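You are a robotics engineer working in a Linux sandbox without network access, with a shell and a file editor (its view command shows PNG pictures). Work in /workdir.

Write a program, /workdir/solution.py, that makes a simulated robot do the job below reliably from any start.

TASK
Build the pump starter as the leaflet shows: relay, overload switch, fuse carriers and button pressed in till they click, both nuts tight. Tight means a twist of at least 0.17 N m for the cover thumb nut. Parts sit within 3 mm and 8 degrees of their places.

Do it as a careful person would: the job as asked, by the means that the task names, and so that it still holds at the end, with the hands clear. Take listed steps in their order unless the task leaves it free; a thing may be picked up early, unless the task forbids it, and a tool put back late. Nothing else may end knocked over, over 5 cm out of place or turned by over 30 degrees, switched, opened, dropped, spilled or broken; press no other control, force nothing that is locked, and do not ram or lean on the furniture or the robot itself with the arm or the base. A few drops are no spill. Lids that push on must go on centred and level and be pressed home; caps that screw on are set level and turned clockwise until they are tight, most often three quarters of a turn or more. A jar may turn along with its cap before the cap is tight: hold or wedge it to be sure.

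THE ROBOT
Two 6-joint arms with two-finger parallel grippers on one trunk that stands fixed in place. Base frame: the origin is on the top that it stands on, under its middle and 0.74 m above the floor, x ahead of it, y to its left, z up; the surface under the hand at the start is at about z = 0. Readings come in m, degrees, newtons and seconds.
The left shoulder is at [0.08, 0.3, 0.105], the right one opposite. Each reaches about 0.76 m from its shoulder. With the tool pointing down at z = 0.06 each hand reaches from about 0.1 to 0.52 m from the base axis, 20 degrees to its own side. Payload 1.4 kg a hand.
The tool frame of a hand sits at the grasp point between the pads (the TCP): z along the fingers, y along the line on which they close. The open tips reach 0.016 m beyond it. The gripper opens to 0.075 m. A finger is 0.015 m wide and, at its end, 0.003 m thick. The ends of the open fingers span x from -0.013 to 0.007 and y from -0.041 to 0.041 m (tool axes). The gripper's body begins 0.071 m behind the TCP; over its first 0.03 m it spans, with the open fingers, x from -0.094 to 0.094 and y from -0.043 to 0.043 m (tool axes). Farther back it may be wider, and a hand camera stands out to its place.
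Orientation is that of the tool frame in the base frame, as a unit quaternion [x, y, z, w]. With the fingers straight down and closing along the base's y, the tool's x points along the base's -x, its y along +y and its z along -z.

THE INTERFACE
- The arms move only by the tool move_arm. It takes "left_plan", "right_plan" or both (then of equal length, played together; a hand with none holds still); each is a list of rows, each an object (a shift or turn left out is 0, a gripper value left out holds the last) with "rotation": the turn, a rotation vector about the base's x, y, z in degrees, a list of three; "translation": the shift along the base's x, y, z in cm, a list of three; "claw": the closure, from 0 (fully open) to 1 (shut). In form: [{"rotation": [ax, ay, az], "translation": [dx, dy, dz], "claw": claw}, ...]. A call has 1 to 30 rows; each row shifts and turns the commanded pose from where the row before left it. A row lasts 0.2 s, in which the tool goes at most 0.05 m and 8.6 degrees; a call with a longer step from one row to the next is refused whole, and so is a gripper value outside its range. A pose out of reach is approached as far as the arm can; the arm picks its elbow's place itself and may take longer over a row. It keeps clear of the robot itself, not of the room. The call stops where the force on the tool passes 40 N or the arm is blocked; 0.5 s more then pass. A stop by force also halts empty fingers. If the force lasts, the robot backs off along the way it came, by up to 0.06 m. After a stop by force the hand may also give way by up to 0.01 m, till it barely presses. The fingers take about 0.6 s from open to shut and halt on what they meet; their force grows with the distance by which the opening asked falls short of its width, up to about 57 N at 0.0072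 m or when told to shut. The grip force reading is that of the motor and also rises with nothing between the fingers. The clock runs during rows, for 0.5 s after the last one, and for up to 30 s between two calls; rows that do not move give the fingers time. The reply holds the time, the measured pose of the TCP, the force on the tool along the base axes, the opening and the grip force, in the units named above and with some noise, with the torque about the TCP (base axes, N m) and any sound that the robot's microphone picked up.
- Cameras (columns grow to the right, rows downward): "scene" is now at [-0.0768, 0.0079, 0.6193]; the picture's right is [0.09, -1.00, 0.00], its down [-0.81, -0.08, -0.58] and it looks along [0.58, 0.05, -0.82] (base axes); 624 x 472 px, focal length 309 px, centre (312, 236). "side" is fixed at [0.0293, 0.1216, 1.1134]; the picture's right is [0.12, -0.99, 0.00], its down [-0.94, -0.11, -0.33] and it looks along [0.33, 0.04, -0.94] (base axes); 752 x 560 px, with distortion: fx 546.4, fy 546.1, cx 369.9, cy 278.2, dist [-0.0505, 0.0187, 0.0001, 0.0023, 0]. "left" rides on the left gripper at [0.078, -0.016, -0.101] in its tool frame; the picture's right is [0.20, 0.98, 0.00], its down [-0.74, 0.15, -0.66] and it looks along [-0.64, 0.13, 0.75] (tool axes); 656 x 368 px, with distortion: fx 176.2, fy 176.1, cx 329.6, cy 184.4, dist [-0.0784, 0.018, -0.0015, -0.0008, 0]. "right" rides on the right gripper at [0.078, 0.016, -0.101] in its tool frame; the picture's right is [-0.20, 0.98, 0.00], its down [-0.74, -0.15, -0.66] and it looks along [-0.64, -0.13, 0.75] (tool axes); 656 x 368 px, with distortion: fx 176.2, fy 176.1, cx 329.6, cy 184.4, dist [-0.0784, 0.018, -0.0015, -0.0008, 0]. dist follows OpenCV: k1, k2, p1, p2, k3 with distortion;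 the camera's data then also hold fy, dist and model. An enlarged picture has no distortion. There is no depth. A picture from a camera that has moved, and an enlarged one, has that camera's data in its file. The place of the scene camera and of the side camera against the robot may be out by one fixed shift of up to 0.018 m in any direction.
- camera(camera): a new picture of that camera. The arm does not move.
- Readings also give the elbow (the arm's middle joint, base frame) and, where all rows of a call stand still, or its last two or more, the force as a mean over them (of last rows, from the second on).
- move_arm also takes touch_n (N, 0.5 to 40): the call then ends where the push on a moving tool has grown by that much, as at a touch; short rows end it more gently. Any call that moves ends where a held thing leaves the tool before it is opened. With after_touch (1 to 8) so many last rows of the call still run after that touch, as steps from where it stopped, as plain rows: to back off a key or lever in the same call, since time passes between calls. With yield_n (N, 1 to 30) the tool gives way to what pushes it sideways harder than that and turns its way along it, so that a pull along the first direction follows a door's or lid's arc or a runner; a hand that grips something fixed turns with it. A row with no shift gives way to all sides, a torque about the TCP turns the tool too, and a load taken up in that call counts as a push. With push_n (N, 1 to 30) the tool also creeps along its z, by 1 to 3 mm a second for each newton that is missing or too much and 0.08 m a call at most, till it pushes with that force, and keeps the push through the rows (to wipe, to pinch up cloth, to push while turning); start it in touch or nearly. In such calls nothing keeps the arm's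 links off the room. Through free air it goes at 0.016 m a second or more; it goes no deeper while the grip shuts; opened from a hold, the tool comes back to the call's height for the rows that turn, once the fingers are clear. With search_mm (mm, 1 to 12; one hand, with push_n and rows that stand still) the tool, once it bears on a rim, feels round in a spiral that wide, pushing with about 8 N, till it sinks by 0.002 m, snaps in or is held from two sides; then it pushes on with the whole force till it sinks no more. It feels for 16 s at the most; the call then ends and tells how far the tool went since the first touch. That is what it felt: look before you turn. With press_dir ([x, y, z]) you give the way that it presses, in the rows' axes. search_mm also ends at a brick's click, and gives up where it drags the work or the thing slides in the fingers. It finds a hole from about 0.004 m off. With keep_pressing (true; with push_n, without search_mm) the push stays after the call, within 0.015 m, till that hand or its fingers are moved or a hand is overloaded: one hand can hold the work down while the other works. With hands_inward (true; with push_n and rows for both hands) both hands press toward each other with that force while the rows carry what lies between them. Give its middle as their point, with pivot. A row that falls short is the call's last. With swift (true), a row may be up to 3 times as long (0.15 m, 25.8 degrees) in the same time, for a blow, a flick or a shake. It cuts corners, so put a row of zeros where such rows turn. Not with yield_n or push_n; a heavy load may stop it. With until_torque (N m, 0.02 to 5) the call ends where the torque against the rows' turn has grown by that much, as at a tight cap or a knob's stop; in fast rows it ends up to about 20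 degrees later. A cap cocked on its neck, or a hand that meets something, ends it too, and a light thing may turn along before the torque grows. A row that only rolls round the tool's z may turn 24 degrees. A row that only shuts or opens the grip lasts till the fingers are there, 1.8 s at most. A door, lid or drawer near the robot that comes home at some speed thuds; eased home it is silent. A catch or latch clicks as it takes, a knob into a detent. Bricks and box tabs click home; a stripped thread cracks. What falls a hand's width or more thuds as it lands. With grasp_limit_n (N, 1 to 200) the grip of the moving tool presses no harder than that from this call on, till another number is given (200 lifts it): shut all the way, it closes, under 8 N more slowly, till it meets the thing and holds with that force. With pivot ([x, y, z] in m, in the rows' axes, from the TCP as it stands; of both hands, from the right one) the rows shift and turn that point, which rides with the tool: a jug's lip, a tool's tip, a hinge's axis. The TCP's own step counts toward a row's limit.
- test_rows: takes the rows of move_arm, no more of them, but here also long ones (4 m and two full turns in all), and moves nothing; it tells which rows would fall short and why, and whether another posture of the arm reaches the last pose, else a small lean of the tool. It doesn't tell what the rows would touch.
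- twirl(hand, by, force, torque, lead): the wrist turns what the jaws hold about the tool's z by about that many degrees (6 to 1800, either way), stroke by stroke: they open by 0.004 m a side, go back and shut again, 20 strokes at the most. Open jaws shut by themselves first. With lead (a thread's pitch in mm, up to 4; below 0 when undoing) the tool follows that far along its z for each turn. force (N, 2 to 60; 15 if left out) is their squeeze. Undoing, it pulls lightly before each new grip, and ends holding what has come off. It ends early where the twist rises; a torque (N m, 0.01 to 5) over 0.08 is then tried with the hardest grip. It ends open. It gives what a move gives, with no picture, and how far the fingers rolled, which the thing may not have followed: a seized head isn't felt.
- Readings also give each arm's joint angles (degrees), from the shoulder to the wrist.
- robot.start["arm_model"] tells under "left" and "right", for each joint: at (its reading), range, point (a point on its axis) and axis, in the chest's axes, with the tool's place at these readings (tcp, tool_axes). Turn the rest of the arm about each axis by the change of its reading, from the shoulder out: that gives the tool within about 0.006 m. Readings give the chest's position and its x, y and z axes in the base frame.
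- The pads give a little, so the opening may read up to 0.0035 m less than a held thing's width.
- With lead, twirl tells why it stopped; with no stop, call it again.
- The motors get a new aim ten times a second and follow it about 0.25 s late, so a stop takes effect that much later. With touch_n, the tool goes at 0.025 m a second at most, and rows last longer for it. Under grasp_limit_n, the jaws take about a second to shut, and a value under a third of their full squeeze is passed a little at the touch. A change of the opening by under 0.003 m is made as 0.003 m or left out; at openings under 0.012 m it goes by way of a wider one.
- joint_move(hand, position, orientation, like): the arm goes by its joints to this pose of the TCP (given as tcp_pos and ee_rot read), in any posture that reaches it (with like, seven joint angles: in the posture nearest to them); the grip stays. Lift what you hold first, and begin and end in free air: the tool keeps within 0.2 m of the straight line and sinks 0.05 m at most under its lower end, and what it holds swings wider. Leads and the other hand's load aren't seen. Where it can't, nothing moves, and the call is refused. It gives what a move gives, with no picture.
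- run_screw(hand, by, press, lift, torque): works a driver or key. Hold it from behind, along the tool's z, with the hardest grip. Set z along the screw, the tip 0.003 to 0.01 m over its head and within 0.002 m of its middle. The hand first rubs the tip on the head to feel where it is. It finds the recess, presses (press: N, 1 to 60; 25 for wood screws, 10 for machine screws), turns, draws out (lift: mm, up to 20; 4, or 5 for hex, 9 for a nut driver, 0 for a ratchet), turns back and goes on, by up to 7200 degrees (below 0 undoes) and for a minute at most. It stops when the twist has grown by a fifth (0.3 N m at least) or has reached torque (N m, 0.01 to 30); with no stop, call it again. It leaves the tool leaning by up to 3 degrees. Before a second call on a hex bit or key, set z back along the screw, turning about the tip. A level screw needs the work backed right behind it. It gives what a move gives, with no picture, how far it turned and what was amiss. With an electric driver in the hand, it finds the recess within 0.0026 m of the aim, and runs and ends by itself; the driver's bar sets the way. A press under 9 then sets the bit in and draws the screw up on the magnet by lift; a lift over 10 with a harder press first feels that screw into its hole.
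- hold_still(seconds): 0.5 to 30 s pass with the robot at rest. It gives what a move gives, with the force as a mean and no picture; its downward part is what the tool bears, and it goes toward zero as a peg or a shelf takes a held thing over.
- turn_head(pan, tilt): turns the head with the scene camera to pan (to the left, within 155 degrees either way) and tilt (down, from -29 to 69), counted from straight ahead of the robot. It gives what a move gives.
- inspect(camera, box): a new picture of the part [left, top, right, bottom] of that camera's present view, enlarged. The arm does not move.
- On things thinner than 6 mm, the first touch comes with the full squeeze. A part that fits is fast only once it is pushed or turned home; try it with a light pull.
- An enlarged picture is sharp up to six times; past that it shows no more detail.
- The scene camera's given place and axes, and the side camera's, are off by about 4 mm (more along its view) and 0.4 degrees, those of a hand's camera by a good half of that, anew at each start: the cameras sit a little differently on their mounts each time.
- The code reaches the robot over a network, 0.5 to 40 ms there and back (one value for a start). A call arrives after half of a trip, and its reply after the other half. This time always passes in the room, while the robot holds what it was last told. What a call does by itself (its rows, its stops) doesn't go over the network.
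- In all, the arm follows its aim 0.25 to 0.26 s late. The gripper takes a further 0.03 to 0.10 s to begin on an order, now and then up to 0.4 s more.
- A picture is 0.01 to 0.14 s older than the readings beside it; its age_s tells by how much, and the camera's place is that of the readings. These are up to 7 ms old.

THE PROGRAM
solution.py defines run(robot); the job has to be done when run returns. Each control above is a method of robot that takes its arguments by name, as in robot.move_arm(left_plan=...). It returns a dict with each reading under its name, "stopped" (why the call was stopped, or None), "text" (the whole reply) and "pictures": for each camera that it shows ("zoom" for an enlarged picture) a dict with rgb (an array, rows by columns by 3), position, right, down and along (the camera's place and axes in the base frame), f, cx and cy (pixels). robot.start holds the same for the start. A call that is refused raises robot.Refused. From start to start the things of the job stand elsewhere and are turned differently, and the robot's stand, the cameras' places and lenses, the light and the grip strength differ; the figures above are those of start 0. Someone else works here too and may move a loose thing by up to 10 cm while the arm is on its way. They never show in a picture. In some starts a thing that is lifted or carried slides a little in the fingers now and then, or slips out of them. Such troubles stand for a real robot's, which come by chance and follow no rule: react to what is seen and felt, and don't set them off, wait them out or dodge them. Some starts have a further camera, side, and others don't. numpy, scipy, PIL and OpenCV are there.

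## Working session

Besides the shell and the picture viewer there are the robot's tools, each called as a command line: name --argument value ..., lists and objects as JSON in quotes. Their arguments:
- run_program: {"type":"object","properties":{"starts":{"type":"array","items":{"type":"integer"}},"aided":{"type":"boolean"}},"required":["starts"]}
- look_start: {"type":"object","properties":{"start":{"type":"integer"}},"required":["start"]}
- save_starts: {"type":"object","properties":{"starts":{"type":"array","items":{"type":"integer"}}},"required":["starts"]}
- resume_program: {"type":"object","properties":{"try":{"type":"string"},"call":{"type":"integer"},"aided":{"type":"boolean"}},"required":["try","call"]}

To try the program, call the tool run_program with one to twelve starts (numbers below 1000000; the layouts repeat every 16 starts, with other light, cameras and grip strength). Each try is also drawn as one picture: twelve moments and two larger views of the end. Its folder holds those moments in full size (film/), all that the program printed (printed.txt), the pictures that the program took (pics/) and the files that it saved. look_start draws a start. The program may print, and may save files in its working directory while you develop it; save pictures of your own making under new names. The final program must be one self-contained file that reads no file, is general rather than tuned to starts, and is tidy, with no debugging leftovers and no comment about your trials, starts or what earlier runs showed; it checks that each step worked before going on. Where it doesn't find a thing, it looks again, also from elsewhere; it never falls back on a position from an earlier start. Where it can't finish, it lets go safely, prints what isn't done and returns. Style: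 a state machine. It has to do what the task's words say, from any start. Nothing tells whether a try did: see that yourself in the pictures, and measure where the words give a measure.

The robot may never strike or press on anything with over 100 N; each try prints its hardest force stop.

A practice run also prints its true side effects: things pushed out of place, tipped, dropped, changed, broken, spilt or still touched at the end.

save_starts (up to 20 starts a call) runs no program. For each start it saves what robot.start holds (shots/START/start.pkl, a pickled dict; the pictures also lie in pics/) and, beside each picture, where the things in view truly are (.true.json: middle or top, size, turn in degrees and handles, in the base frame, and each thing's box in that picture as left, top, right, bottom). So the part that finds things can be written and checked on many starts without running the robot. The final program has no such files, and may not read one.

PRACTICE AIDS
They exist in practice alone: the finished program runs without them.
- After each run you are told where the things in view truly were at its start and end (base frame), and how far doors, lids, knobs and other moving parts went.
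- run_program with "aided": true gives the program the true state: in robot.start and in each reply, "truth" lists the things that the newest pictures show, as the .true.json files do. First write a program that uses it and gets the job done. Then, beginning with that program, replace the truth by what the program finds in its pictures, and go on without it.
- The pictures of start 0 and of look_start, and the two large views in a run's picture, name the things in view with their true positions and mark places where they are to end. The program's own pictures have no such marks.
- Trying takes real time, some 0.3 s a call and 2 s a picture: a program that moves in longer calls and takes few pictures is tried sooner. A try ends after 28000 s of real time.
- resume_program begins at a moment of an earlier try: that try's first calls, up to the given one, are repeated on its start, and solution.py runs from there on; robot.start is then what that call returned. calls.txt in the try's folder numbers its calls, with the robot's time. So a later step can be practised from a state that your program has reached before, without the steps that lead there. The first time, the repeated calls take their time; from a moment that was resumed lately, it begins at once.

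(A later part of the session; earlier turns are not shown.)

```bash
cd /workdir; cat src/g_robot.py src/h_bench.py
```

```text
# --------------------------------------------------------------------------------------------
# Cameras and arms
# --------------------------------------------------------------------------------------------


class Setback(Exception):
    """Something didn't go as planned, and the job has to take stock again."""


class Camera:
    """A camera whose believed pose, self.pose, is kept up to date by locate()."""

    def __init__(self, robot, name):
        self.robot, self.name = robot, name
        self.lens = robot.camera(camera=name)["pictures"][name]
        self.mat = View(self.lens).mat

    def picture(self):
        view = View(self.robot.camera(camera=self.name)["pictures"][self.name])
        view.pose = self.locate(view.given)
        return view

    def pixels(self, points):
        """Where points are in the whole picture, and that picture's size."""
        local = apply(inv(self.pose), points)
        flat = local[:, :2] / np.maximum(local[:, 2:], 20)
        square = np.minimum((flat ** 2).sum(1, keepdims=True), 3)
        k1, k2 = self.lens.get("dist", (0, 0))[:2]
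        pixels = flat * (1 + k1 * square + k2 * square ** 2) * self.lens["f"] + (self.lens["cx"], self.lens["cy"])
        return pixels, np.array(np.shape(self.lens["rgb"])[1::-1])

    def close_up(self, points, margin):
        """An enlarged picture of these points and a margin round them."""
        points = np.reshape(points, (-1, 3))
        pixels, size = self.pixels(np.vstack([points + side * margin * self.pose[:3, axis]
                                              for side in (-1, 1) for axis in (0, 1)]))
        low, high = np.clip(pixels.min(0), 0, size), np.clip(pixels.max(0), 0, size)
        half = size / 2 * np.clip(((high - low) / size).max(), 1 / 6, 1)
        middle = np.clip((low + high) / 2, half, size - half)
        box = [int(round(edge)) for edge in (*(middle - half), *(middle + half))]
        view = View(self.robot.inspect(camera=self.name, box=box)["pictures"]["zoom"], self.mat)
        view.pose = self.locate(view.given)
        return view


class Head(Camera):
    """The scene camera. It is set right by the housing, which stands level on the mat."""

    def __init__(self, robot):
        super().__init__(robot, "scene")
        self.correction = np.eye(4)
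        self.home, self.aim = tuple(robot.start["head pan, tilt"]), (0, 0)
        self.locate(picture_pose(self.lens))

    def locate(self, given):
        self.given, self.pose = given, self.correction @ given
        return self.pose

    def correct(self, seen, true):
        self.correction = true @ inv(seen) @ self.correction
        self.locate(self.given)

    def face(self, pan, tilt):
        """Turns the head this far from where it looked at the start."""
        if (pan, tilt) != self.aim:
            self.robot.turn_head(pan=self.home[0] + pan, tilt=min(self.home[1] + tilt, 68))
            self.aim = pan, tilt
            self.picture()


class Calibration:
    """How an arm's true pose differs from its readings, learnt from sightings of the housing.

    The rows of the errors: the base's pose, the joints' zeros, their gains, their give under
    gravity, their play, and the tool's pose on the wrist.
    """
    USUAL = np.array([[0] * 6, [0] * 6, [0] * 6, [0, 0.1, 0.1, 0, 0.1, 0],
                      [-0.15, -0.03, -0.03, -0.06, -0.1, -0.17], [0] * 6])
    DOUBT = np.array([[12, 12, 5, 0.5, 0.5, 0.3], [1, 2, 2.5, 3, 3, 4], [0.3] * 6,
                      [0.01, 0.15, 0.25, 0.5, 0.6, 0.01], [0.05] * 6, [1.5, 1.5, 1.5, 0.3, 0.3, 0.3]])
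    MIDDLE = np.array([20, 20, 90, 70, 90, 0])

    def __init__(self, side):
        self.side, self.sightings = side, []
        self.set_errors(self.USUAL)

    @property
    def ready(self):
        return len(self.sightings) >= 3

    def set_errors(self, errors):
        self.errors = errors
        self.base, self.end = (shift(*row[:3]) @ turn(row[3:]) for row in errors[[0, 5]])

    def twist(self, joints, play):
        """How far each joint truly is from its reading."""
        _, zero, gain, give, slack, _ = self.errors
        torques = gravity_torques(self.side, links(self.side, joints))
        return zero + gain * (joints - self.MIDDLE) / 60 + give * torques + slack * play

    def links(self, joints, play=0):
        chain = [self.base @ link for link in links(self.side, joints + self.twist(joints, play))]
        return chain[:-1] + [chain[-1] @ self.end]

    def joints_for(self, tools, play=0):
        """The readings at which the tool truly has these poses."""
        true = joints_for(self.side, inv(self.base) @ tools @ inv(self.end))
        return true - self.twist(true - self.twist(true, play), play)

    def learn(self, joints, play, in_tool, true, doubts):
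        """Takes in that a thing at a true pose was seen at a pose in the tool's frame."""
        self.sightings.append((joints, play, in_tool, true, doubts))
        joints, play, in_tool, true, doubts = map(np.array, zip(*self.sightings))

        def misfit(scaled):
            self.set_errors(self.USUAL + self.DOUBT * scaled.reshape(6, 6))
            seen = self.links(joints, play)[-1] @ in_tool
            twist = np.degrees(np.cross(true[:, :3, :3], seen[:, :3, :3], axis=1).sum(2) / 2)
            return np.r_[(np.c_[seen[:, :3, 3] - true[:, :3, 3], twist] / doubts).ravel(), scaled]

        start = ((self.errors - self.USUAL) / self.DOUBT).ravel()
        misfit(least_squares(misfit, start, loss="soft_l1", f_scale=2.0, ftol=1e-4).x)


class Arm(Camera):
    """One arm with its camera. Its poses are true ones, as far as they are known.

    A joint trails its command by LAG and its link trails the joint by PLAY; drag and slack keep
    track of the side to which each does so.
    """
    LAG, PLAY = 0.15, 0.15

    def __init__(self, robot, side):
        super().__init__(robot, side)
        self.side, self.model, self.local = side, Calibration(side), np.eye(4)
        self.held, self.grip, self.grip_merit = None, None, 0.0
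        self.aimed, self.clicked = None, False
        self.drag, self.slack = np.zeros((2, 6))
        self.given_mount = self.mount = inv(self.reading_in(robot.start)) @ picture_pose(self.lens)
        self.take(robot.start)

    def reading_in(self, reply):
        reading = shift(*np.array(reply[self.side + "_tcp_pos"]) * 1000)
        reading[:3, :3] = Rotation.from_quat(reply[self.side + "_ee_rot"]).as_matrix()
        return reading

    def take(self, reply):
        """Takes in the readings of a reply."""
        self.gap = reply[self.side + "_finger_gap"] * 1000
        sounds = "".join(line for line in reply["text"].splitlines() if line.startswith("heard"))
        self.clicked |= "snap" in sounds or "click" in sounds
        self.joints = np.delete(np.array(reply[self.side + "_joint angles"], float), 2)
        self.locate(self.reading_in(reply) @ self.given_mount)

    def locate(self, given):
        self.reading = given @ inv(self.given_mount)
        finer = joints_for(self.side, self.reading)
        if np.abs(finer - self.joints).max() < 2:
            self.joints = finer
        self.slack = np.clip(self.slack, self.joints - self.PLAY, self.joints + self.PLAY)
        self.play = (self.joints - self.slack) / self.PLAY
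        self.tool = self.local @ self.model.links(self.joints, self.play)[-1]
        self.pose = self.tool @ self.mount
        return self.pose

    def correct(self, seen, true, learn):
        """Takes in that a thing seen at one pose is at the other: for here, and with learn for good."""
        in_tool = inv(self.tool) @ seen
        if learn:
            self.model.learn(self.joints, self.play, in_tool, true, (0.8, 0.8, 0.8, 0.2, 0.2, 0.2))
        self.set_local(true @ inv(self.model.links(self.joints, self.play)[-1] @ in_tool))

    def set_local(self, local):
        self.local = local
        self.locate(self.reading @ self.given_mount)

    def forget_local(self):
        self.set_local(np.eye(4))

    def links(self, joints):
        return [self.local @ link for link in self.model.links(joints)]

    def joints_for(self, tools, play=0):
        return self.model.joints_for(inv(self.local) @ tools, play)

    def hand(self, tool, gap):
        """The hand's pieces, each a body with its pose."""
        return fingers_at(tool, gap) + [(PALMS[self.side], tool)]

    def scene(self):
        chain = self.links(self.joints)
        return self.hand(self.tool, self.gap) + [(limb, chain[link]) for link, limb in LIMBS.items()]

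    def send(self, rows, **options):
        """Plays rows until they end or are stopped; gives the last reply."""
        for first in range(0, len(rows), 30):
            reply = self.robot.move_arm(**{self.side + "_plan": rows[first:first + 30]}, **options)
            self.take(reply)
            if reply["stopped"]:
                break
        return reply

    def rows(self, path, stride, swing=8.3):
        """The rows that lead from where the arm is through a list of joint readings."""
        if not np.isfinite(path).all():
            raise Setback("a pose is out of reach")
        rows, last, drag = [], self.reading, self.drag
        for before, joints in zip([self.joints, *path], path):
            self.drag = np.clip(self.drag + (joints - before) / 0.08, -1, 1)
            pose = links(self.side, joints + self.LAG * (self.drag - drag))[-1]
            step, twist = pose[:3, 3] - last[:3, 3], turn_between(last, pose)
            count = int(max(norm(step) / stride, norm(twist) / swing)) + 1
            rows += [{"translation": (step / count / 10).tolist(), "rotation": (twist / count).tolist()}] * count
            last = pose
        for joints in path[:-1]:
            self.slack = np.clip(self.slack, joints - self.PLAY, joints + self.PLAY)
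        return rows

    def line(self, *goals):
        """Joint readings along the straight ways through these poses."""
        tools = [self.tool]
        for start, goal in zip([self.tool, *goals], goals):
            count = int(max(norm(goal[:3, 3] - start[:3, 3]) / 20, norm(turn_between(start, goal)) / 7)) + 1
            tools += [blend(start, goal, (k + 1) / count) for k in range(count)]
        tools, self.aimed = np.array(tools[1:]), goals[-1]
        return self.joints_for(tools, np.clip((self.joints_for(tools) - self.slack) / self.PLAY, -1, 1))

    def follow(self, path, stride=20):
        """Goes through joint readings in free air."""
        stopped = self.send(self.rows(path, stride))["stopped"]
        if stopped:
            raise Setback(f"the {self.side} arm was stopped: {stopped}")

    def sweep(self, postures):
        """Goes through postures by turning the joints evenly, with a short halt at each."""
        path, last = [], self.joints
        for posture in postures:
            tools = links(self.side, np.linspace(last, posture, 11))[-1]
            length = norm(np.diff(tools[:, :3, 3], axis=0), axis=1).max() * 10
            twist = max(norm(turn_between(a, b)) for a, b in zip(tools, tools[1:])) * 10
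            path += [*np.linspace(last, posture, int(max(length / 38, twist / 8)) + 2)[1:], posture]
            last = posture
        self.follow(path, 45)

    def move(self, goal, stride=20, within=None):
        """Goes straight to a pose, and goes on correcting until it is within so many mm."""
        self.follow(self.line(goal), stride)
        for _ in range(4 if within else 0):
            if norm(goal[:3, 3] - self.tool[:3, 3]) < within and norm(turn_between(self.tool, goal)) < 0.8:
                break
            self.follow(self.line(blend(self.tool, goal, 0.75)))

    def ease_off(self, rise):
        """Takes back what the last move fell short of its goal, and goes up."""
        self.move(shift(*(self.tool - self.aimed)[:3, 3]) @ shift(z=rise) @ self.tool, 5)

    def press(self, force):
        """Goes straight down until the push has grown by this force."""
        self.send([{"translation": [0, 0, -0.3]}] * 30, touch_n=force)
        self.aimed = self.tool

    def settle(self):
        """Lets the arm sink until its load stands."""
        self.send([{}] * 5, push_n=2, press_dir=[0, 0, -1])

    def open(self, gap):
        self.send([{"claw": float(np.clip(1 - gap / OPEN_GAP, 0, 1))}], grasp_limit_n=200)

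    def squeeze(self, force):
        self.send([{"claw": 1.0}], grasp_limit_n=force)
# --------------------------------------------------------------------------------------------
# The bench: where everything is, and safe ways between
# --------------------------------------------------------------------------------------------

TUCKED = np.array([0.0, -10, 100, 86, 90, 0])
PARKED = np.array([-135.0, 10, 80, 86, 90, 0])
LEVERS = np.array([10, 10, 8, 5.5, 4, 2.5])  # mm that the hand may move for a degree of each joint
STAND_CLOUD = STAND.cloud(10)
LIMB_CLOUDS = {link: limb.cloud(25) for link, limb in LIMBS.items()}
BACK_WALL = np.array([(x, 200, z) for x in range(-900, 900, 40) for z in range(0, 500, 40)], float)
SURE, CLEAR = 0.55, 0.72
HOVER = (55, 45, 32)


def joint_room(joints):
    """How many degrees a posture is from the nearest limit or from a straight elbow."""
    room = np.minimum(joints - LOWEST, HIGHEST - joints).min(-1)
    return np.nan_to_num(np.minimum(room, (joints[..., 2] - 24) / 2), nan=-1.0)


def arm_room(hand, chain, cloud, enough):
    """The room, up to enough, that a hand's pieces and the limbs have from a cloud and the upper arm."""
    enough = 2.5 * clearance(hand, apply(chain[1], LIMB_CLOUDS[1]), enough / 2.5)
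    return clearance(hand + [(LIMBS[2], chain[2]), (LIMBS[3], chain[3])], cloud, enough)


def tucked(joints):
    return np.r_[joints[0], TUCKED[1:5], np.clip(joints[5], -60, 60)]


class Bench:
    """What is known of the things and the robot, and the means of finding out more."""

    def __init__(self, robot, kinds):
        self.head = Head(robot)
        self.arms = [Arm(robot, side) for side in SIGN]
        self.housing, self.leaflet = Thing(HOUSING), Thing(LEAFLET)
        self.parts = [Thing(kind) for kind in kinds]
        self.mat_outline = None
        self.random = np.random.default_rng(0)

    def standing(self, without=None):
        """The things whose places are known and which aren't in a hand."""
        carried = [arm.held for arm in self.arms]
        return [thing for thing in (self.housing, self.leaflet, *self.parts)
                if thing.pose is not None and thing is not without and thing not in carried]

    def loose(self):
        return [part for part in self.parts if not part.fitted and all(part is not arm.held for arm in self.arms)]

    def robot_scene(self):
        return [(STAND, np.eye(4))] + [piece for arm in self.arms for piece in arm.scene()]

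    def scene(self, without=None):
        """Everything that a picture may show, as (body, pose)."""
        carried = [(arm.held.kind.body, arm.tool @ arm.grip) for arm in self.arms if arm.held not in (None, without)]
< truncated lines 327-362 >
... joint_room(via) > 2])
        lengths = np.abs(nodes[:, None] - nodes) @ LEVERS + 150
        failures = np.zeros(len(nodes))

        @functools.cache
        def room_at(a, b, share):
            joints = nodes[a] + share * (nodes[b] - nodes[a])
            here = arm.links(joints)[-1][:3, 3]
            needed = min(berth, *(min(0.8 * room, room - 1.5) + widening * norm(here - end) for end, room in ends))
            return self.room(arm, joints, cloud), needed

        def clear(a, b):
            for node in (a, b):
                if np.less(*room_at(node, node, 0.0)):
                    lengths[node] = lengths[:, node] = np.inf
            share = 0.0
            while share < 1 and np.isfinite(lengths[a, b]):
                room, needed = room_at(a, b, share)
                if room < needed:
                    lengths[a, b] = lengths[b, a] = np.inf
                    failures[[a, b]] += 1
                share += max(room - needed / 2, 6) / (lengths[a, b] - 149)
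            return np.isfinite(lengths[a, b])

        for _ in range(250):
            costs = lengths + 100 * failures * (np.arange(len(nodes)) > 1)
            onward, path = dijkstra(costs, indices=1, return_predecessors=True)[1], [0]
            if onward[0] < 0:
                break
            while path[-1] != 1:
                path.append(onward[path[-1]])
            if all(clear(*sorted(pair)) for pair in zip(path, path[1:])):
                return nodes[path[1:]]
        return None

    def travel(self, arm, goal, berth=28.0):
        """Takes the arm to a posture by a way on which it touches nothing."""
        for other in self.arms:
            if other is not arm and goal is not PARKED:
                self.park(other)
        if self.room(arm, goal, self.obstacles(arm)) < 0:
            raise Setback(f"something is where the {arm.side} arm is to go")
        for share, widening in ((1.0, 0.15), (0.75, 0.08), (0.55, 0.04)):
            postures = self.way(arm, goal, berth * share, widening)
            if postures is not None:
                return arm.sweep(postures)
        raise Setback(f"there is no free way for the {arm.side} arm")

    def hover(self, arm, tool, heights):
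        """Takes the tool over a pose, to the first of these heights that is well within reach."""
        postures = arm.joints_for(np.array([shift(z=height) @ tool for height in heights]))
        room = np.minimum(joint_room(postures), 6)
        if room.max() < 1:
            raise Setback("a pose is out of reach")
        self.travel(arm, postures[room.argmax()])

    def rise(self, arm):
        """Lifts the hand straight up, as far as it can, if it is close to anything."""
        for height in HOVER if self.room(arm, arm.joints, self.obstacles(arm)) < 20 else ():
            if joint_room(arm.joints_for(shift(z=height) @ arm.tool)) > 1:
                return arm.move(shift(z=height) @ arm.tool, 10)

    def park(self, arm):
        if np.abs(arm.joints - PARKED).max() > 8:
            self.travel(arm, PARKED)

    def swing_back(self, arm):
        """Parks an arm before anything is known: it is drawn in first, and turns on the spot."""
        arm.sweep([tucked(arm.joints), tucked(PARKED), PARKED])

    # The housing, and the cameras' and arms' errors

    def find_housing(self):
        view, others = self.head.picture(), self.robot_scene()
        for spot in spots(view, hue_picture(view, others), HOUSING):
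            zoom = self.head.close_up(spot, 150)
            pose = recognise(zoom, HOUSING, spot, zoom.among(others), HOUSING.rests)[1]
            if pose is not None:
                found = fit([zoom], HOUSING.body, pose, freedoms(pose, (5, 5, 15), (1, 1, 2)), others, (8, 4, 3))
                if found.score > 0.6:
                    self.housing.place(shift(*found.pose[:2, 3]) @ rz(heading(found.pose[:3, 0])))
                    self.head.correct(found.pose, self.housing.pose)
                    return True
        return False

    def find_surroundings(self):
        """Finds the leaflet and how far the mat goes."""
        view, others = self.head.picture(), self.scene(self.leaflet)
        hue_of = hue_picture(view, others)
        score, pose = find_leaflet(view, hue_of, self.housing.pose)
        if score > 0.6:
            self.leaflet.place(fit([view], LEAFLET.body, pose, on_mat(pose, 10), others, (5, 3)).pose)
        mat, points = from_above(view, hue_of == MAT_HUE, 0.0, 0.0)
        self.mat_outline = ConvexHull(points[cv2.erode(mat, np.ones((7, 7))) > 0][:, :2]).equations

    @property
    def landmark(self):
        """The thing by which the hands find their places: the housing, or the cover that hides it."""
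        return next((part for part in self.parts if part.kind is COVER and part.fitted), self.housing)

    def landmark_in(self, view, wide=False):
        """Fits the landmark in a view; wide if the camera may be several degrees off."""
        landmark = self.landmark
        body = HOUSING.body if landmark is self.housing else COVER.outline
        pose, middle = landmark.pose, apply(landmark.pose, (0, 0, 20))
        built = [thing for thing in self.standing(landmark) if thing.fitted or thing is self.housing]
        attached = [(thing.kind.body, inv(pose) @ thing.pose) for thing in built]
        others = view.among([piece for piece in self.scene(landmark) if all(piece[1] is not thing.pose for thing in built)])
        scale = view.focal[0] / view.depth(middle)
        if wide:
            guesses = []
            for roll in range(-9, 10, 3):
                sight = middle - view.pose[:3, 3]
                rolled = shift(*middle) @ turn(sight / norm(sight) * roll) @ shift(*-middle) @ pose
                pixels, score = slide(view, body, rolled, int(view.focal[0] * 0.16), others)
                guesses.append((score, swing(view, middle, pixels) @ rolled))
            pose = max(guesses, key=lambda guess: guess[0])[1]
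        doubt = 2.0 if wide else 0.35
        twists = freedoms(view.pose, turns=[doubt / 2] * 3) + freedoms(pose @ shift(z=20), [4 * doubt] * 3, [doubt] * 3)
        reaches = [int(scale * size) + 3 for size in ((9, 5, 2, 0) if wide else (4, 1.5, 0))]
        return fit([view], body, pose, twists, others, reaches, attached)

    def sight_landmark(self, arm, wide=False, learn=False):
        """Corrects an arm's pose by a close-up of the landmark; gives the view, if it is there."""
        landmark = self.landmark
        bounds = ((-100, 100), (-66, 66), (0, 45)) if landmark is self.housing else zip(COVER.body.low, COVER.body.high)
        view = arm.close_up(apply(landmark.pose, list(itertools.product(*bounds))), 45 if wide else 5)
        found = self.landmark_in(view, wide)
        if found.score < 0.6 and not wide:
            wider = self.landmark_in(view, True)
            found = wider if wider.score > found.score + 0.08 and wider.count > 400 else found
        if found.score < 0.55 or found.count < 150:
            return None
        arm.correct(found.pose, landmark.pose, learn and found.count > 600 and landmark is self.housing)
        view.pose = arm.pose
        return view

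    def find_mount(self, arm):
        """Measures where the hand's camera sits, from its picture of the fingers."""
        fingers = Body([Solid(apply(pose, solid.points), solid.colour)
                        for body, pose in fingers_at(np.eye(4), arm.gap) for solid in body.solids])
        view = arm.close_up(apply(arm.tool, [(0, y, z) for y in (-45, 45) for z in (-25, TIP)]), 5)
        found = fit([view], fingers, arm.tool, freedoms(arm.pose, (2, 2, 2), (0.2, 0.2, 0.2)), (), (14, 8, 4, 3))
        if found.score > 0.55:
            arm.mount = inv(found.pose) @ arm.pose
        return found.score > 0.55

    def viewpoints(self, arm, count):
        """Postures, as unlike as can be, from which the hand's camera sees the housing."""
        middle = apply(self.housing.pose, (0, 0, 20))
        facing = -SIGN[arm.side] * heading(middle - shoulder(arm.side))
        joints = self.random.uniform((facing - 45, -30, 50, -50, 45, -100), (facing + 45, 55, 140, 45, 135, 100), (6000, 6))
        joints[:, 3] += 180 - joints[:, 1] - joints[:, 2]
        cameras = arm.links(joints)[-1] @ arm.mount
        x, y, depth = (inv(cameras) @ (*middle, 1)).T[:3]
        good = ((joint_room(joints) > 10) & (np.abs(x) < 0.6 * depth) & (y > -0.5 * depth) & (y < -0.05 * depth)
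                & (depth > 170) & (depth < 340) & (cameras[:, 2, 3] > 0.65 * norm([x, y, depth], axis=0)))
        cloud = self.obstacles(arm, alone=True)
        joints = np.array([q for q in joints[good][:150] if self.room(arm, q, cloud) > 50]).reshape(-1, 6)
        scaled = joints * (2, 2, 1.5, 1, 1.3, 0.6)
        apart = 1 / (1 + norm(joints[:, 3:] - (70, 90, 0), axis=1))
        for k in range(min(count, len(joints))):
            chosen = apart.argmax()
            yield joints[chosen]
            apart = np.minimum(apart if k else np.inf, norm(scaled - scaled[chosen], axis=1))

    def calibrate(self, arm):
        """Learns the arm's errors by looking at the housing from several postures."""
        mounted = self.find_mount(arm)
        for joints in self.viewpoints(arm, 12):
            self.travel(arm, joints, berth=45)
            mounted = mounted or (not arm.model.sightings and self.find_mount(arm))
            self.sight_landmark(arm, wide=True, learn=True)
            arm.forget_local()
            if len(arm.model.sightings) >= 6:
                break
        return arm.model.ready

    # The loose parts

    def identify(self, part, view, spot, rests):
        others = view.among(self.scene(part))
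        merit, pose = recognise(view, part.kind, spot, others, rests)
        if merit > SURE:
            part.belief = 0.0
            part.place(oriented(part, view, pose, others))
        return part.known

    def search(self, camera):
        """Checks the loose parts against a new picture and looks in it for those that are missing."""
        view, zooms = camera.picture(), {}
        for part in self.loose():
            if part.known and agreement(view, part.kind, part.pose, self.scene(part)) < 0.3:
                part.known = False
        for unusual in (False, True):
            for part in sorted(self.loose(), key=lambda part: part.kind.hue == NO_HUE):
                kind = part.kind
                rests = [rest for i, rest in enumerate(kind.rests) if (i != kind.marked) == unusual]
                if part.known or not rests:
                    continue
                for spot in filter(self.is_on_mat, spots(view, hue_picture(view, self.scene()), kind)):
                    key = (*(spot[:2] // 12), kind is COVER)
                    if key not in zooms:
                        zooms[key] = camera.close_up(spot, 1.3 * kind.radius + 20)
                    if self.identify(part, zooms[key], spot, rests):
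                        break

    def is_on_mat(self, point, margin=-25.0):
        return (self.mat_outline @ (*point[:2], 1)).max() < -margin

    def is_taken(self, pose, part):
        """Whether another thing stands where this part would in this pose."""
        clouds = [apply(thing.pose, thing.kind.cloud) for thing in self.standing(part)]
        return clearance([(part.kind.body, pose)], np.vstack(clouds)) < 8

    def sight_part(self, arm, part):
        """Measures a loose part and its neighbours from close by, and the hand's height by it."""
        kind, pose = part.kind, part.pose
        view = arm.close_up(pose[:3, 3], kind.radius + 30)
        others = view.among(self.scene(part))
        scale = view.focal[0] / view.depth(pose[:3, 3])
        pose = swing(view, pose[:3, 3], slide(view, kind.body, pose, int(9 * scale), others)[0]) @ pose
        pose = shift(*pose[:3, 3]) @ shift(*-part.pose[:3, 3]) @ part.pose
        merit, pose = refit(view, part, pose, freedoms(shift(*pose[:3, 3]), (4, 4, 1.5), (0.4, 0.4, 6)), others)
        if merit < SURE:
            return False
        resting = settled(kind, pose)
        arm.set_local(shift(z=resting[2, 3] - pose[2, 3]) @ arm.local)
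        part.place(resting)
        view.pose = arm.pose
        for other in self.loose():
            if other is not part and other.known and norm(other.pose[:2, 3] - resting[:2, 3]) < other.kind.radius + 70:
                merit, pose = refit(view, other, other.pose, on_mat(other.pose, 4), view.among(self.scene(other)))
                if merit > SURE:
                    other.place(settled(other.kind, pose))
        return True

    def load_in(self, view, arm, grip, doubt, pivot):
        """The merit and the grip of the held part in a view; it may have slid by doubt and turned by pivot."""
        kind = arm.held.kind
        pose = arm.tool @ squared(kind, grip)
        pads = frame(*arm.tool[:3, :3].T, apply(pose, Z * kind.handle[1]))
        twists = freedoms(pads, (doubt, 0.4, doubt), (0.4, pivot, 0.4))
        twists += freedoms(pose, turns=(0, 0, doubt)) if kind is COVER else []
        merit, pose = refit(view, arm.held, pose, twists, view.among(self.scene(arm.held)), doubt)
        return merit, inv(arm.tool) @ pose

    def sight_load(self, arm):
        """Measures how the part sits in the fingers; tells whether it can be made out there.

        A fit that has it turned must be clearly the better one. Where it hasn't moved in the
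        picture, the clearest measurement so far stays.
        """
        kind = arm.held.kind
        view = arm.close_up(apply(arm.tool @ arm.grip, kind.body.points), 9)
        merit, grip = self.load_in(view, arm, arm.grip, 3, 1.0 if kind.round else 4.0)
        bar = merit + 0.03
        for pitch in (0, 10, -10, 22, -22):
            if merit < CLEAR or pitch == 0 and kind.round:
                pose = arm.tool @ ry(pitch) @ arm.grip
                reach = int(12 * view.focal[0] / view.depth(pose[:3, 3]))
                pixels = slide(view, kind.outline, pose, reach, view.among(self.scene(arm.held)))[0]
                other = self.load_in(view, arm, inv(arm.tool) @ swing(view, pose[:3, 3], pixels) @ pose, 4, 8)
                if other[0] > max(bar + abs(pitch) / 500, merit):
                    merit, grip = other
        before, after = (view.project(apply(arm.tool @ pose, kind.body.points)) for pose in (arm.grip, grip))
        moved = norm(after - before, axis=1).max() * view.depth(arm.tool[:3, 3]) / view.focal[0]
        if merit > SURE and (moved > 0.6 or merit > arm.grip_merit):
            arm.grip, arm.grip_merit = grip, merit
        return merit > SURE

    def sight_fitted(self, camera, part, doubt):
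        """The merit and the pose of a part that is meant to be upright where it was left."""
        view = camera.close_up(apply(part.pose, part.kind.body.points), 12)
        twists = freedoms(part.pose, doubt, (0.3, 0.3, 0) if part.kind is NUT else (1.5, 1.5, 1))
        return refit(view, part, part.pose, twists, view.among(self.scene(part)))
```

```bash
cd /workdir; cat src/e_kinematics.py; cat dev/plan0.py dev/plan1.py dev/lib.py
```

```text
# --------------------------------------------------------------------------------------------
# The robot's build
# --------------------------------------------------------------------------------------------

SIGN = {"left": 1, "right": -1}
LOWEST = np.array([-148.0, -88, 2, -88, 2, -118])
HIGHEST = np.array([173.0, 118, 175, 88, 178, 118])
UPPER_ARM, FOREARM, WRIST, HAND = 264.0, (245.0, 60.0), 74.0, (44.0, 166.3)
OPEN_GAP, TIP = 75.0, 15.2
DOWN = ry(180)


def shoulder(side):
    return np.array([60.0, 300.0 * SIGN[side], 105.0])


def hinge(axis, angles, origin=(0, 0, 0)):
    """Poses turned about a coordinate axis, one for each angle."""
    angles = np.radians(angles)
    poses = np.zeros(np.shape(angles) + (4, 4))
    a, b = (axis + 1) % 3, (axis + 2) % 3
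    poses[..., axis, axis] = poses[..., 3, 3] = 1
    poses[..., a, a] = poses[..., b, b] = np.cos(angles)
    poses[..., b, a] = np.sin(angles)
    poses[..., a, b] = -np.sin(angles)
    poses[..., :3, 3] = origin
    return poses


def links(side, joints):
    """The poses of the six links and of the tool, for one or many sets of joint angles."""
    q, sign = np.moveaxis(np.asarray(joints, float), -1, 0), SIGN[side]
    steps = (hinge(2, -sign * q[0], shoulder(side)), hinge(1, q[1], (20, 0, 0)),
             hinge(1, q[2] - 90, (0, 0, UPPER_ARM)), hinge(1, q[3] - 90, (FOREARM[0], 0, FOREARM[1])),
             hinge(0, sign * (q[4] - 90), (0, 0, -WRIST)), hinge(2, sign * q[5]),
             shift(-HAND[0], 0, -HAND[1]) @ DOWN)
    return list(itertools.accumulate(steps, np.matmul))


def joints_for(side, poses):
    """The joint angles for one or many tool poses; not a number where the arm is too short."""
    sign = SIGN[side]
    wrist = poses[..., :3, 3] - HAND[0] * poses[..., :3, 0] - HAND[1] * poses[..., :3, 2] - shoulder(side)
    yaw = np.degrees(np.arctan2(wrist[..., 1], wrist[..., 0]))
    local = hinge(2, -yaw) @ poses
    pitch = np.arctan2(-local[..., 0, 2], -local[..., 2, 2])
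    lean = np.degrees(np.arcsin(np.clip(local[..., 1, 2], -1, 1)))
    rest = hinge(0, -lean) @ hinge(1, -np.degrees(pitch)) @ local @ DOWN
    roll = np.degrees(np.arctan2(rest[..., 1, 0], rest[..., 0, 0]))
    out = np.hypot(wrist[..., 0], wrist[..., 1]) + WRIST * np.sin(pitch) - 20
    up = wrist[..., 2] + WRIST * np.cos(pitch)
    length = np.hypot(*FOREARM)
    cosine = (out ** 2 + up ** 2 - UPPER_ARM ** 2 - length ** 2) / (2 * UPPER_ARM * length)
    bend = np.arccos(np.where(np.abs(cosine) < 1, cosine, np.nan))
    lift = np.degrees(np.arctan2(out, up) - np.arctan2(length * np.sin(bend), UPPER_ARM + length * np.cos(bend)))
    elbow = np.degrees(bend + np.arctan2(FOREARM[1], FOREARM[0]))
    return np.stack([-sign * yaw, lift, elbow, np.degrees(pitch) + 180 - lift - elbow,
                     90 + sign * lean, sign * roll], -1)


def gravity_torques(side, chain):
    """About how hard the arm's own weight loads each joint, in N m."""
    weights = ((1, (0, 0, 132), 11.8), (2, (120, 0, 54), 8.3), (3, (0, 0, -50), 4.5),
               (4, (0, 0, -5), 3.4), (5, (0, 0, -65), 6.9))
    torques = np.zeros(chain[0].shape[:-2] + (6,))
    for joint, axis, sign in ((1, 1, 1), (2, 1, 1), (3, 1, 1), (4, 0, SIGN[side])):
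        about = chain[joint][..., :3, axis] * sign
        for link, centre, weight in weights[joint - 1:]:
            lever = (chain[link] @ (*centre, 1) - chain[joint][..., 3]) / 1000
            torques[..., joint] += weight * (lever[..., 0] * about[..., 1] - lever[..., 1] * about[..., 0])
    return torques


def finger_body(sign):
    """One finger in the tool's frame, with its pad at y = 0."""
    def level(z, back, inner, outer, heel):
        return [(x, sign * y, z) for x, y in ((back, inner), (5.7, inner), (5.7, outer), (back, inner + heel))]

    levels = [level(TIP, -5.8, 0.1, 2.95, 1.2), level(-6.4, -23.1, 0.1, 6.4, 2),
              level(-28, -45.1, 2.2, 14.3, 3), level(-42, -63, 3.5, 21, 12),
              level(-53, -94, 4.5, 28, 23), level(-76, -94, 4.5, 28, 23)]
    return Body([Solid(a + b, (52, 52, 56) if i < 2 else None)
                 for i, (a, b) in enumerate(zip(levels, levels[1:]))])


def palm_body(side):
    """The gripper's body and its camera, in the tool's frame."""
    y = -17 * SIGN[side]
    stalk = [(x, v + dy, z + dz) for x, v, z in ((-18, 0, -125), (85, y, -119))
             for dy in (-6, 6) for dz in (-6, 6)]
    cube = apply(shift(89, y, -114) @ rz(-11 * SIGN[side]) @ ry(-41),
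                 list(itertools.product((-12, 12), repeat=3)))
    return Body([block((-94, 8), (-48, 48), (-95, -69)), block((-94, -70), (-17, 17), (-113, -95)),
                 lathe([(31, -200), (31, -95)], None, (-HAND[0], 0), 10), Solid(stalk), Solid(cube)], berth=3)


FINGERS = {sign: finger_body(sign) for sign in (-1, 1)}
PALMS = {side: palm_body(side) for side in SIGN}
LIMBS = {1: Body([block((-38, 38), (-50, 50), (-35, 300))], berth=10),
         2: Body([block((-38, 60), (-50, 50), (-38, 90)), block((60, 275), (-36, 36), (22, 92))], berth=10),
         3: Body([block((-38, 70), (-40, 40), (-108, 32))], berth=8)}
STAND = Body([lathe([(50, 0), (50, 30), (26, 45)], sides=12),
              Solid(apply(ry(-15), lathe([(26, 0), (26, 450)], sides=12).points))]
             + [solid for y in (-300, 300) for solid in (
                 block((22, 98), (y - 102, y + 102), (0, 22)), lathe([(50, 0), (50, 135)], None, (60, y), 12))])


def fingers_at(tool, gap):
    return [(body, tool @ shift(0, sign * gap / 2, 0)) for sign, body in FINGERS.items()]


from lib import *
LAY=pickle.load(open('/workdir/dev/layouts.pkl','rb'))
class Fake:
    def __init__(s,start):
        start.setdefault('text',''); s.start=start; s.r=dict(start); s.pose={}; s.rows=0
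        for side in SIGN:
            p=shift(*np.array(start[side+'_tcp_pos'])*1000); p[:3,:3]=Rotation.from_quat(start[side+'_ee_rot']).as_matrix(); s.pose[side]=p
    def camera(s,camera): return s.start
    def move_arm(s,**k):
        for side in SIGN:
            for row in k.get(side+'_plan',[]):
                s.rows+=1; p=s.pose[side]; assert norm(row.get('translation',[0]))<=5 and norm(row.get('rotation',[0]))<=8.6
                q=turn(row.get('rotation',[0,0,0]))@p; q[:3,3]=p[:3,3]+np.array(row.get('translation',[0,0,0]))*10; s.pose[side]=q
                if 'claw' in row: s.r[side+'_finger_gap']=.075*(1-row['claw'])
            p=s.pose[side]; s.r[side+'_tcp_pos']=p[:3,3]/1000; s.r[side+'_ee_rot']=Rotation.from_matrix(p[:3,:3]).as_quat(); s.r[side+'_joint angles']=np.insert(joints_for(side,p),2,0)
        s.r['stopped']=None; s.r['text']=''; return s.r
def bench_for(i,flip):
    L=LAY[i]; b=Bench(Fake(L['start']),[s.kind for s in STEPS]); b.housing.place(L['H']); b.mat_outline=L['outline']
    for a in b.arms: b.swing_back(a)
    for t in L['T']:
        c=np.array(t['centre'])*1000
        if t['name']=='leaflet': b.leaflet.place(shift(*c[:2])@rz(t['yaw'])@shift(0,-96.5,0)); continue
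        p=[p for p in b.parts if not p.known and (p.kind.name in t['name'] if p.kind is not COVER else t['name']=='starter cover')][0]
        p.place(shift(*c[:2])@rz(t['yaw']+180*flip)@p.kind.rests[int(t['tilt']>0)])
    return b
def hover(arm,tool,hs):
    for h in hs:
        q=arm.joints_for(shift(z=h)@tool)
        if joint_room(q)>3: return q
if __name__=='__main__':
  for i in map(int,sys.argv[1].split(',')):
   for flip in map(int,sys.argv[2]):
    b=bench_for(i,flip); out=[]; t0=time.time(); tt=0
    for step in STEPS:
        s=step.kind.name[:4]+':'
        for n in range(6):
            opts=[(Route(b,step,p).first_transfer(),p) for p in b.loose() if p.kind is step.kind]; opts=[o for o in opts if o[0]]
            if not opts: s+='FAIL'; part=[p for p in b.loose() if p.kind is step.kind][0]; part.pose=b.housing.pose@step.seat; part.fitted=True; break
            T,part=min(opts,key=lambda o:o[0].cost); a=T.arm; s+=a.side[0]+('%d'%T.cost if n==0 else '')
            t1=time.time()
            try:
                a.open(T.width+PICK_SPREAD); b.travel(a,hover(a,part.pose@T.grasp,(55,45,32))); a.held,a.grip=part,inv(T.grasp); a.open(T.width)
                b.travel(a,hover(a,T.target@T.grasp,(step.lift+25,step.lift+12,step.lift) if T.final else (55,45,32)))
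            except Setback as e: s+='(NOWAY)'
            tt+=time.time()-t1; a.held=None; part.pose=T.target
            if T.final: part.fitted=True; s+='/%d'%angle_between(T.grasp[:3,2],-Z); break
        out.append(s)
    print(i,flip,*out,'%.0fs travel %.0fs rows %d'%(time.time()-t0,tt,b.head.robot.rows),flush=True)
from plan0 import *
orig=Bench.travel
def spy(self,arm,goal,berth=25.0):
    try: return orig(self,arm,goal,berth)
    except Setback:
        cloud=self.obstacles(arm); start=arm.joints
        print('NOWAY',arm.side,'held',arm.held and arm.held.kind.name,start.round(),goal.round(),'room',self.room(arm,start,cloud),self.room(arm,goal,cloud))
        for name,a,b in (('out',start,start-(0,26,0,0,0,0)),('in',goal,goal-(0,26,0,0,0,0)),('mid',start-(0,26,0,0,0,0),goal-(0,26,0,0,0,0))):
            print('  ',name,[int(self.room(arm,a+s*(b-a),cloud)) for s in np.linspace(0,1,14)],[int(norm(arm.links(a+s*(b-a))[-1][:3,3]-arm.links(a)[-1][:3,3])) for s in (1/13,1)])
        raise
Bench.travel=spy
exec(open('plan0.py').read().split("if __name__=='__main__':")[1].replace('\n  ','\n'))
import glob as _g, pickle, time, sys, os, json
for _f in sorted(_g.glob('/workdir/src/*.py')):
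    exec(compile(open(_f).read(),_f,'exec'))
np.set_printoptions(precision=2,suppress=True,linewidth=170)
def draw(view,items,others=(),scale=1,im=None):
    if im is None:
        im=np.ascontiguousarray(view.rgb[...,::-1]); im=(255*(im/255.)**0.8).astype(np.uint8)
        im=cv2.resize(im,None,fx=scale,fy=scale,interpolation=cv2.INTER_CUBIC)
    for k,(b,p) in enumerate(items):
        e=Edges(view,b,p,[x for j,x in enumerate(items) if j!=k]+list(others))
        if not len(e): continue
        o,l=e.candidates(3); _,c=assign(o,l,np.zeros(len(e)),1.0)
        for (u,v),ci in zip((e.pixels+.5)*scale-.5,c):
            cv2.circle(im,(int(u*16),int(v*16)),12 if scale>1 else 6,(0,255,255) if ci>.5 else (0,0,255),-1,cv2.LINE_AA,4)
    return im
def sheet(ims,cols,path='/tmp/a.png',sc=1):
    h=max(i.shape[0] for i in ims); w=max(i.shape[1] for i in ims)
    out=[cv2.copyMakeBorder(i,0,h-i.shape[0],0,w-i.shape[1],0) for i in ims]
    while len(out)%cols: out.append(np.zeros((h,w,3),np.uint8))
    im=np.vstack([np.hstack(out[i:i+cols]) for i in range(0,len(out),cols)])
    if sc!=1: im=cv2.resize(im,None,fx=sc,fy=sc,interpolation=cv2.INTER_AREA)
    cv2.imwrite(path,im)
def load(run): 
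    d=_g.glob('/workdir/runs/%03d_*'%run)[0]
    return {e['name']:e for e in pickle.load(open(d+'/log.pkl','rb'))}
def six(M): return np.r_[M[:3,3],turn_between(np.eye(4),M)]
def bundle(build,P,items,fixed=(),rounds=(5,3,3),twist=None,show=True):
    """items: list of [view,pose,others]; refines parameters and each pose"""
    P=dict(P); K=[k for k in P if k not in fixed]
    for reach in rounds:
        b=build(P); dP=[]
        for k in K:
            q=dict(P); q[k]+=0.01; d=(build(q).points-b.points)/0.01
            dP.append(d[b.ends[:,0]]*(1-b.share)+d[b.ends[:,1]]*b.share)
        rows=[];O=[];Lk=[];tw=[]
        for j,(v,p,oth) in enumerate(items):
            e=Edges(v,b,p,oth); o,l=e.candidates(reach); t=twist(p) if twist else freedoms(p,(3,3,3),(2,2,2)); tw.append(np.array(t)); n=len(t)
            J=np.zeros((len(e),len(K)+n*len(items)))
            for i,d in enumerate(dP): J[:,i]=((v.project(e.points+0.01*d[e.index]@p[:3,:3].T)-e.pixels)*e.across).sum(1)*100
            J[:,len(K)+n*j:len(K)+n*j+n]=e.slopes(t); rows.append(J);O.append(o);Lk.append(l)
        J=np.vstack(rows);O=np.vstack(O);Lk=np.vstack(Lk); x=np.zeros(J.shape[1])
        for blur in np.geomspace(0.6*reach,0.9,8):
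            t,c=assign(O,Lk,J@x,blur); w=c/(2*blur**2); H=J.T@(w[:,None]*J)+np.eye(len(x)); x=np.linalg.solve(H,J.T@(w*t))
        for i,k in enumerate(K): P[k]+=x[i]
        for j,it in enumerate(items): it[1]=screw(x[len(K)+n*j:len(K)+n*j+n]@tw[j])@it[1]
    sd=np.sqrt(np.diag(np.linalg.inv(H)))
    if show: print('score %.2f'%c.mean(),' '.join('%s=%.2f%s'%(k,P[k],'?' if sd[i]>.15 else '') for i,k in enumerate(K)))
    return P
def bundle2(build,P,groups,twist,fixed=(),rounds=(5,3,3),damp=1.0):
    """groups: list of dict(pose=,shots=[(view,arg,others)]); poses have a prior about their first value"""
    P=dict(P); K=[k for k in P if k not in fixed]
    for g in groups:
        if 'tw' not in g: g['tw']=np.array(twist(g['pose'])); g['x']=np.zeros(len(g['tw'])); g['now']=g['pose']
    n=len(groups[0]['tw'])
    for reach in rounds:
        cache={}; rows=[];O=[];Lk=[]
        for j,g in enumerate(groups):
            p=g['now']
            for v,arg,oth in g['shots']:
                if arg not in cache:
                    b=build(P,arg); dP=[]
                    for k in K:
                        q=dict(P); q[k]+=0.01; d=(build(q,arg).points-b.points)/0.01
                        dP.append(d[b.ends[:,0]]*(1-b.share)+d[b.ends[:,1]]*b.share)
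                    cache[arg]=b,dP
                b,dP=cache[arg]; e=Edges(v,b,p,oth)
                if not len(e): continue
                o,l=e.candidates(reach); J=np.zeros((len(e),len(K)+n*len(groups)))
                for i,d in enumerate(dP): J[:,i]=((v.project(e.points+0.01*d[e.index]@p[:3,:3].T)-e.pixels)*e.across).sum(1)*100
                J[:,len(K)+n*j:len(K)+n*j+n]=e.slopes(g['tw']); rows.append(J);O.append(o);Lk.append(l)
        J=np.vstack(rows);O=np.vstack(O);Lk=np.vstack(Lk); x=np.zeros(J.shape[1]); x0=np.r_[np.zeros(len(K)),np.concatenate([g['x'] for g in groups])]
        pr=np.r_[np.full(len(K),damp),np.ones(len(x)-len(K))]
        for blur in np.geomspace(0.6*reach,0.9,8):
            t,c=assign(O,Lk,J@x,blur); w=c/(2*blur**2); H=J.T@(w[:,None]*J)+np.diag(pr); x=np.linalg.solve(H,J.T@(w*t)-x0)
        for i,k in enumerate(K): P[k]+=x[i]
        for j,g in enumerate(groups): g['x']=g['x']+x[len(K)+n*j:len(K)+n*j+n]; g['now']=screw(g['x']@g['tw'])@g['pose']
    sd=np.sqrt(np.diag(np.linalg.inv(H)))
    print('score %.2f'%c.mean(),' '.join('%s=%.2f%s'%(k,P[k],'?' if sd[i]>.3 else '') for i,k in enumerate(K)))
    return P
Body.relief=0.36
```

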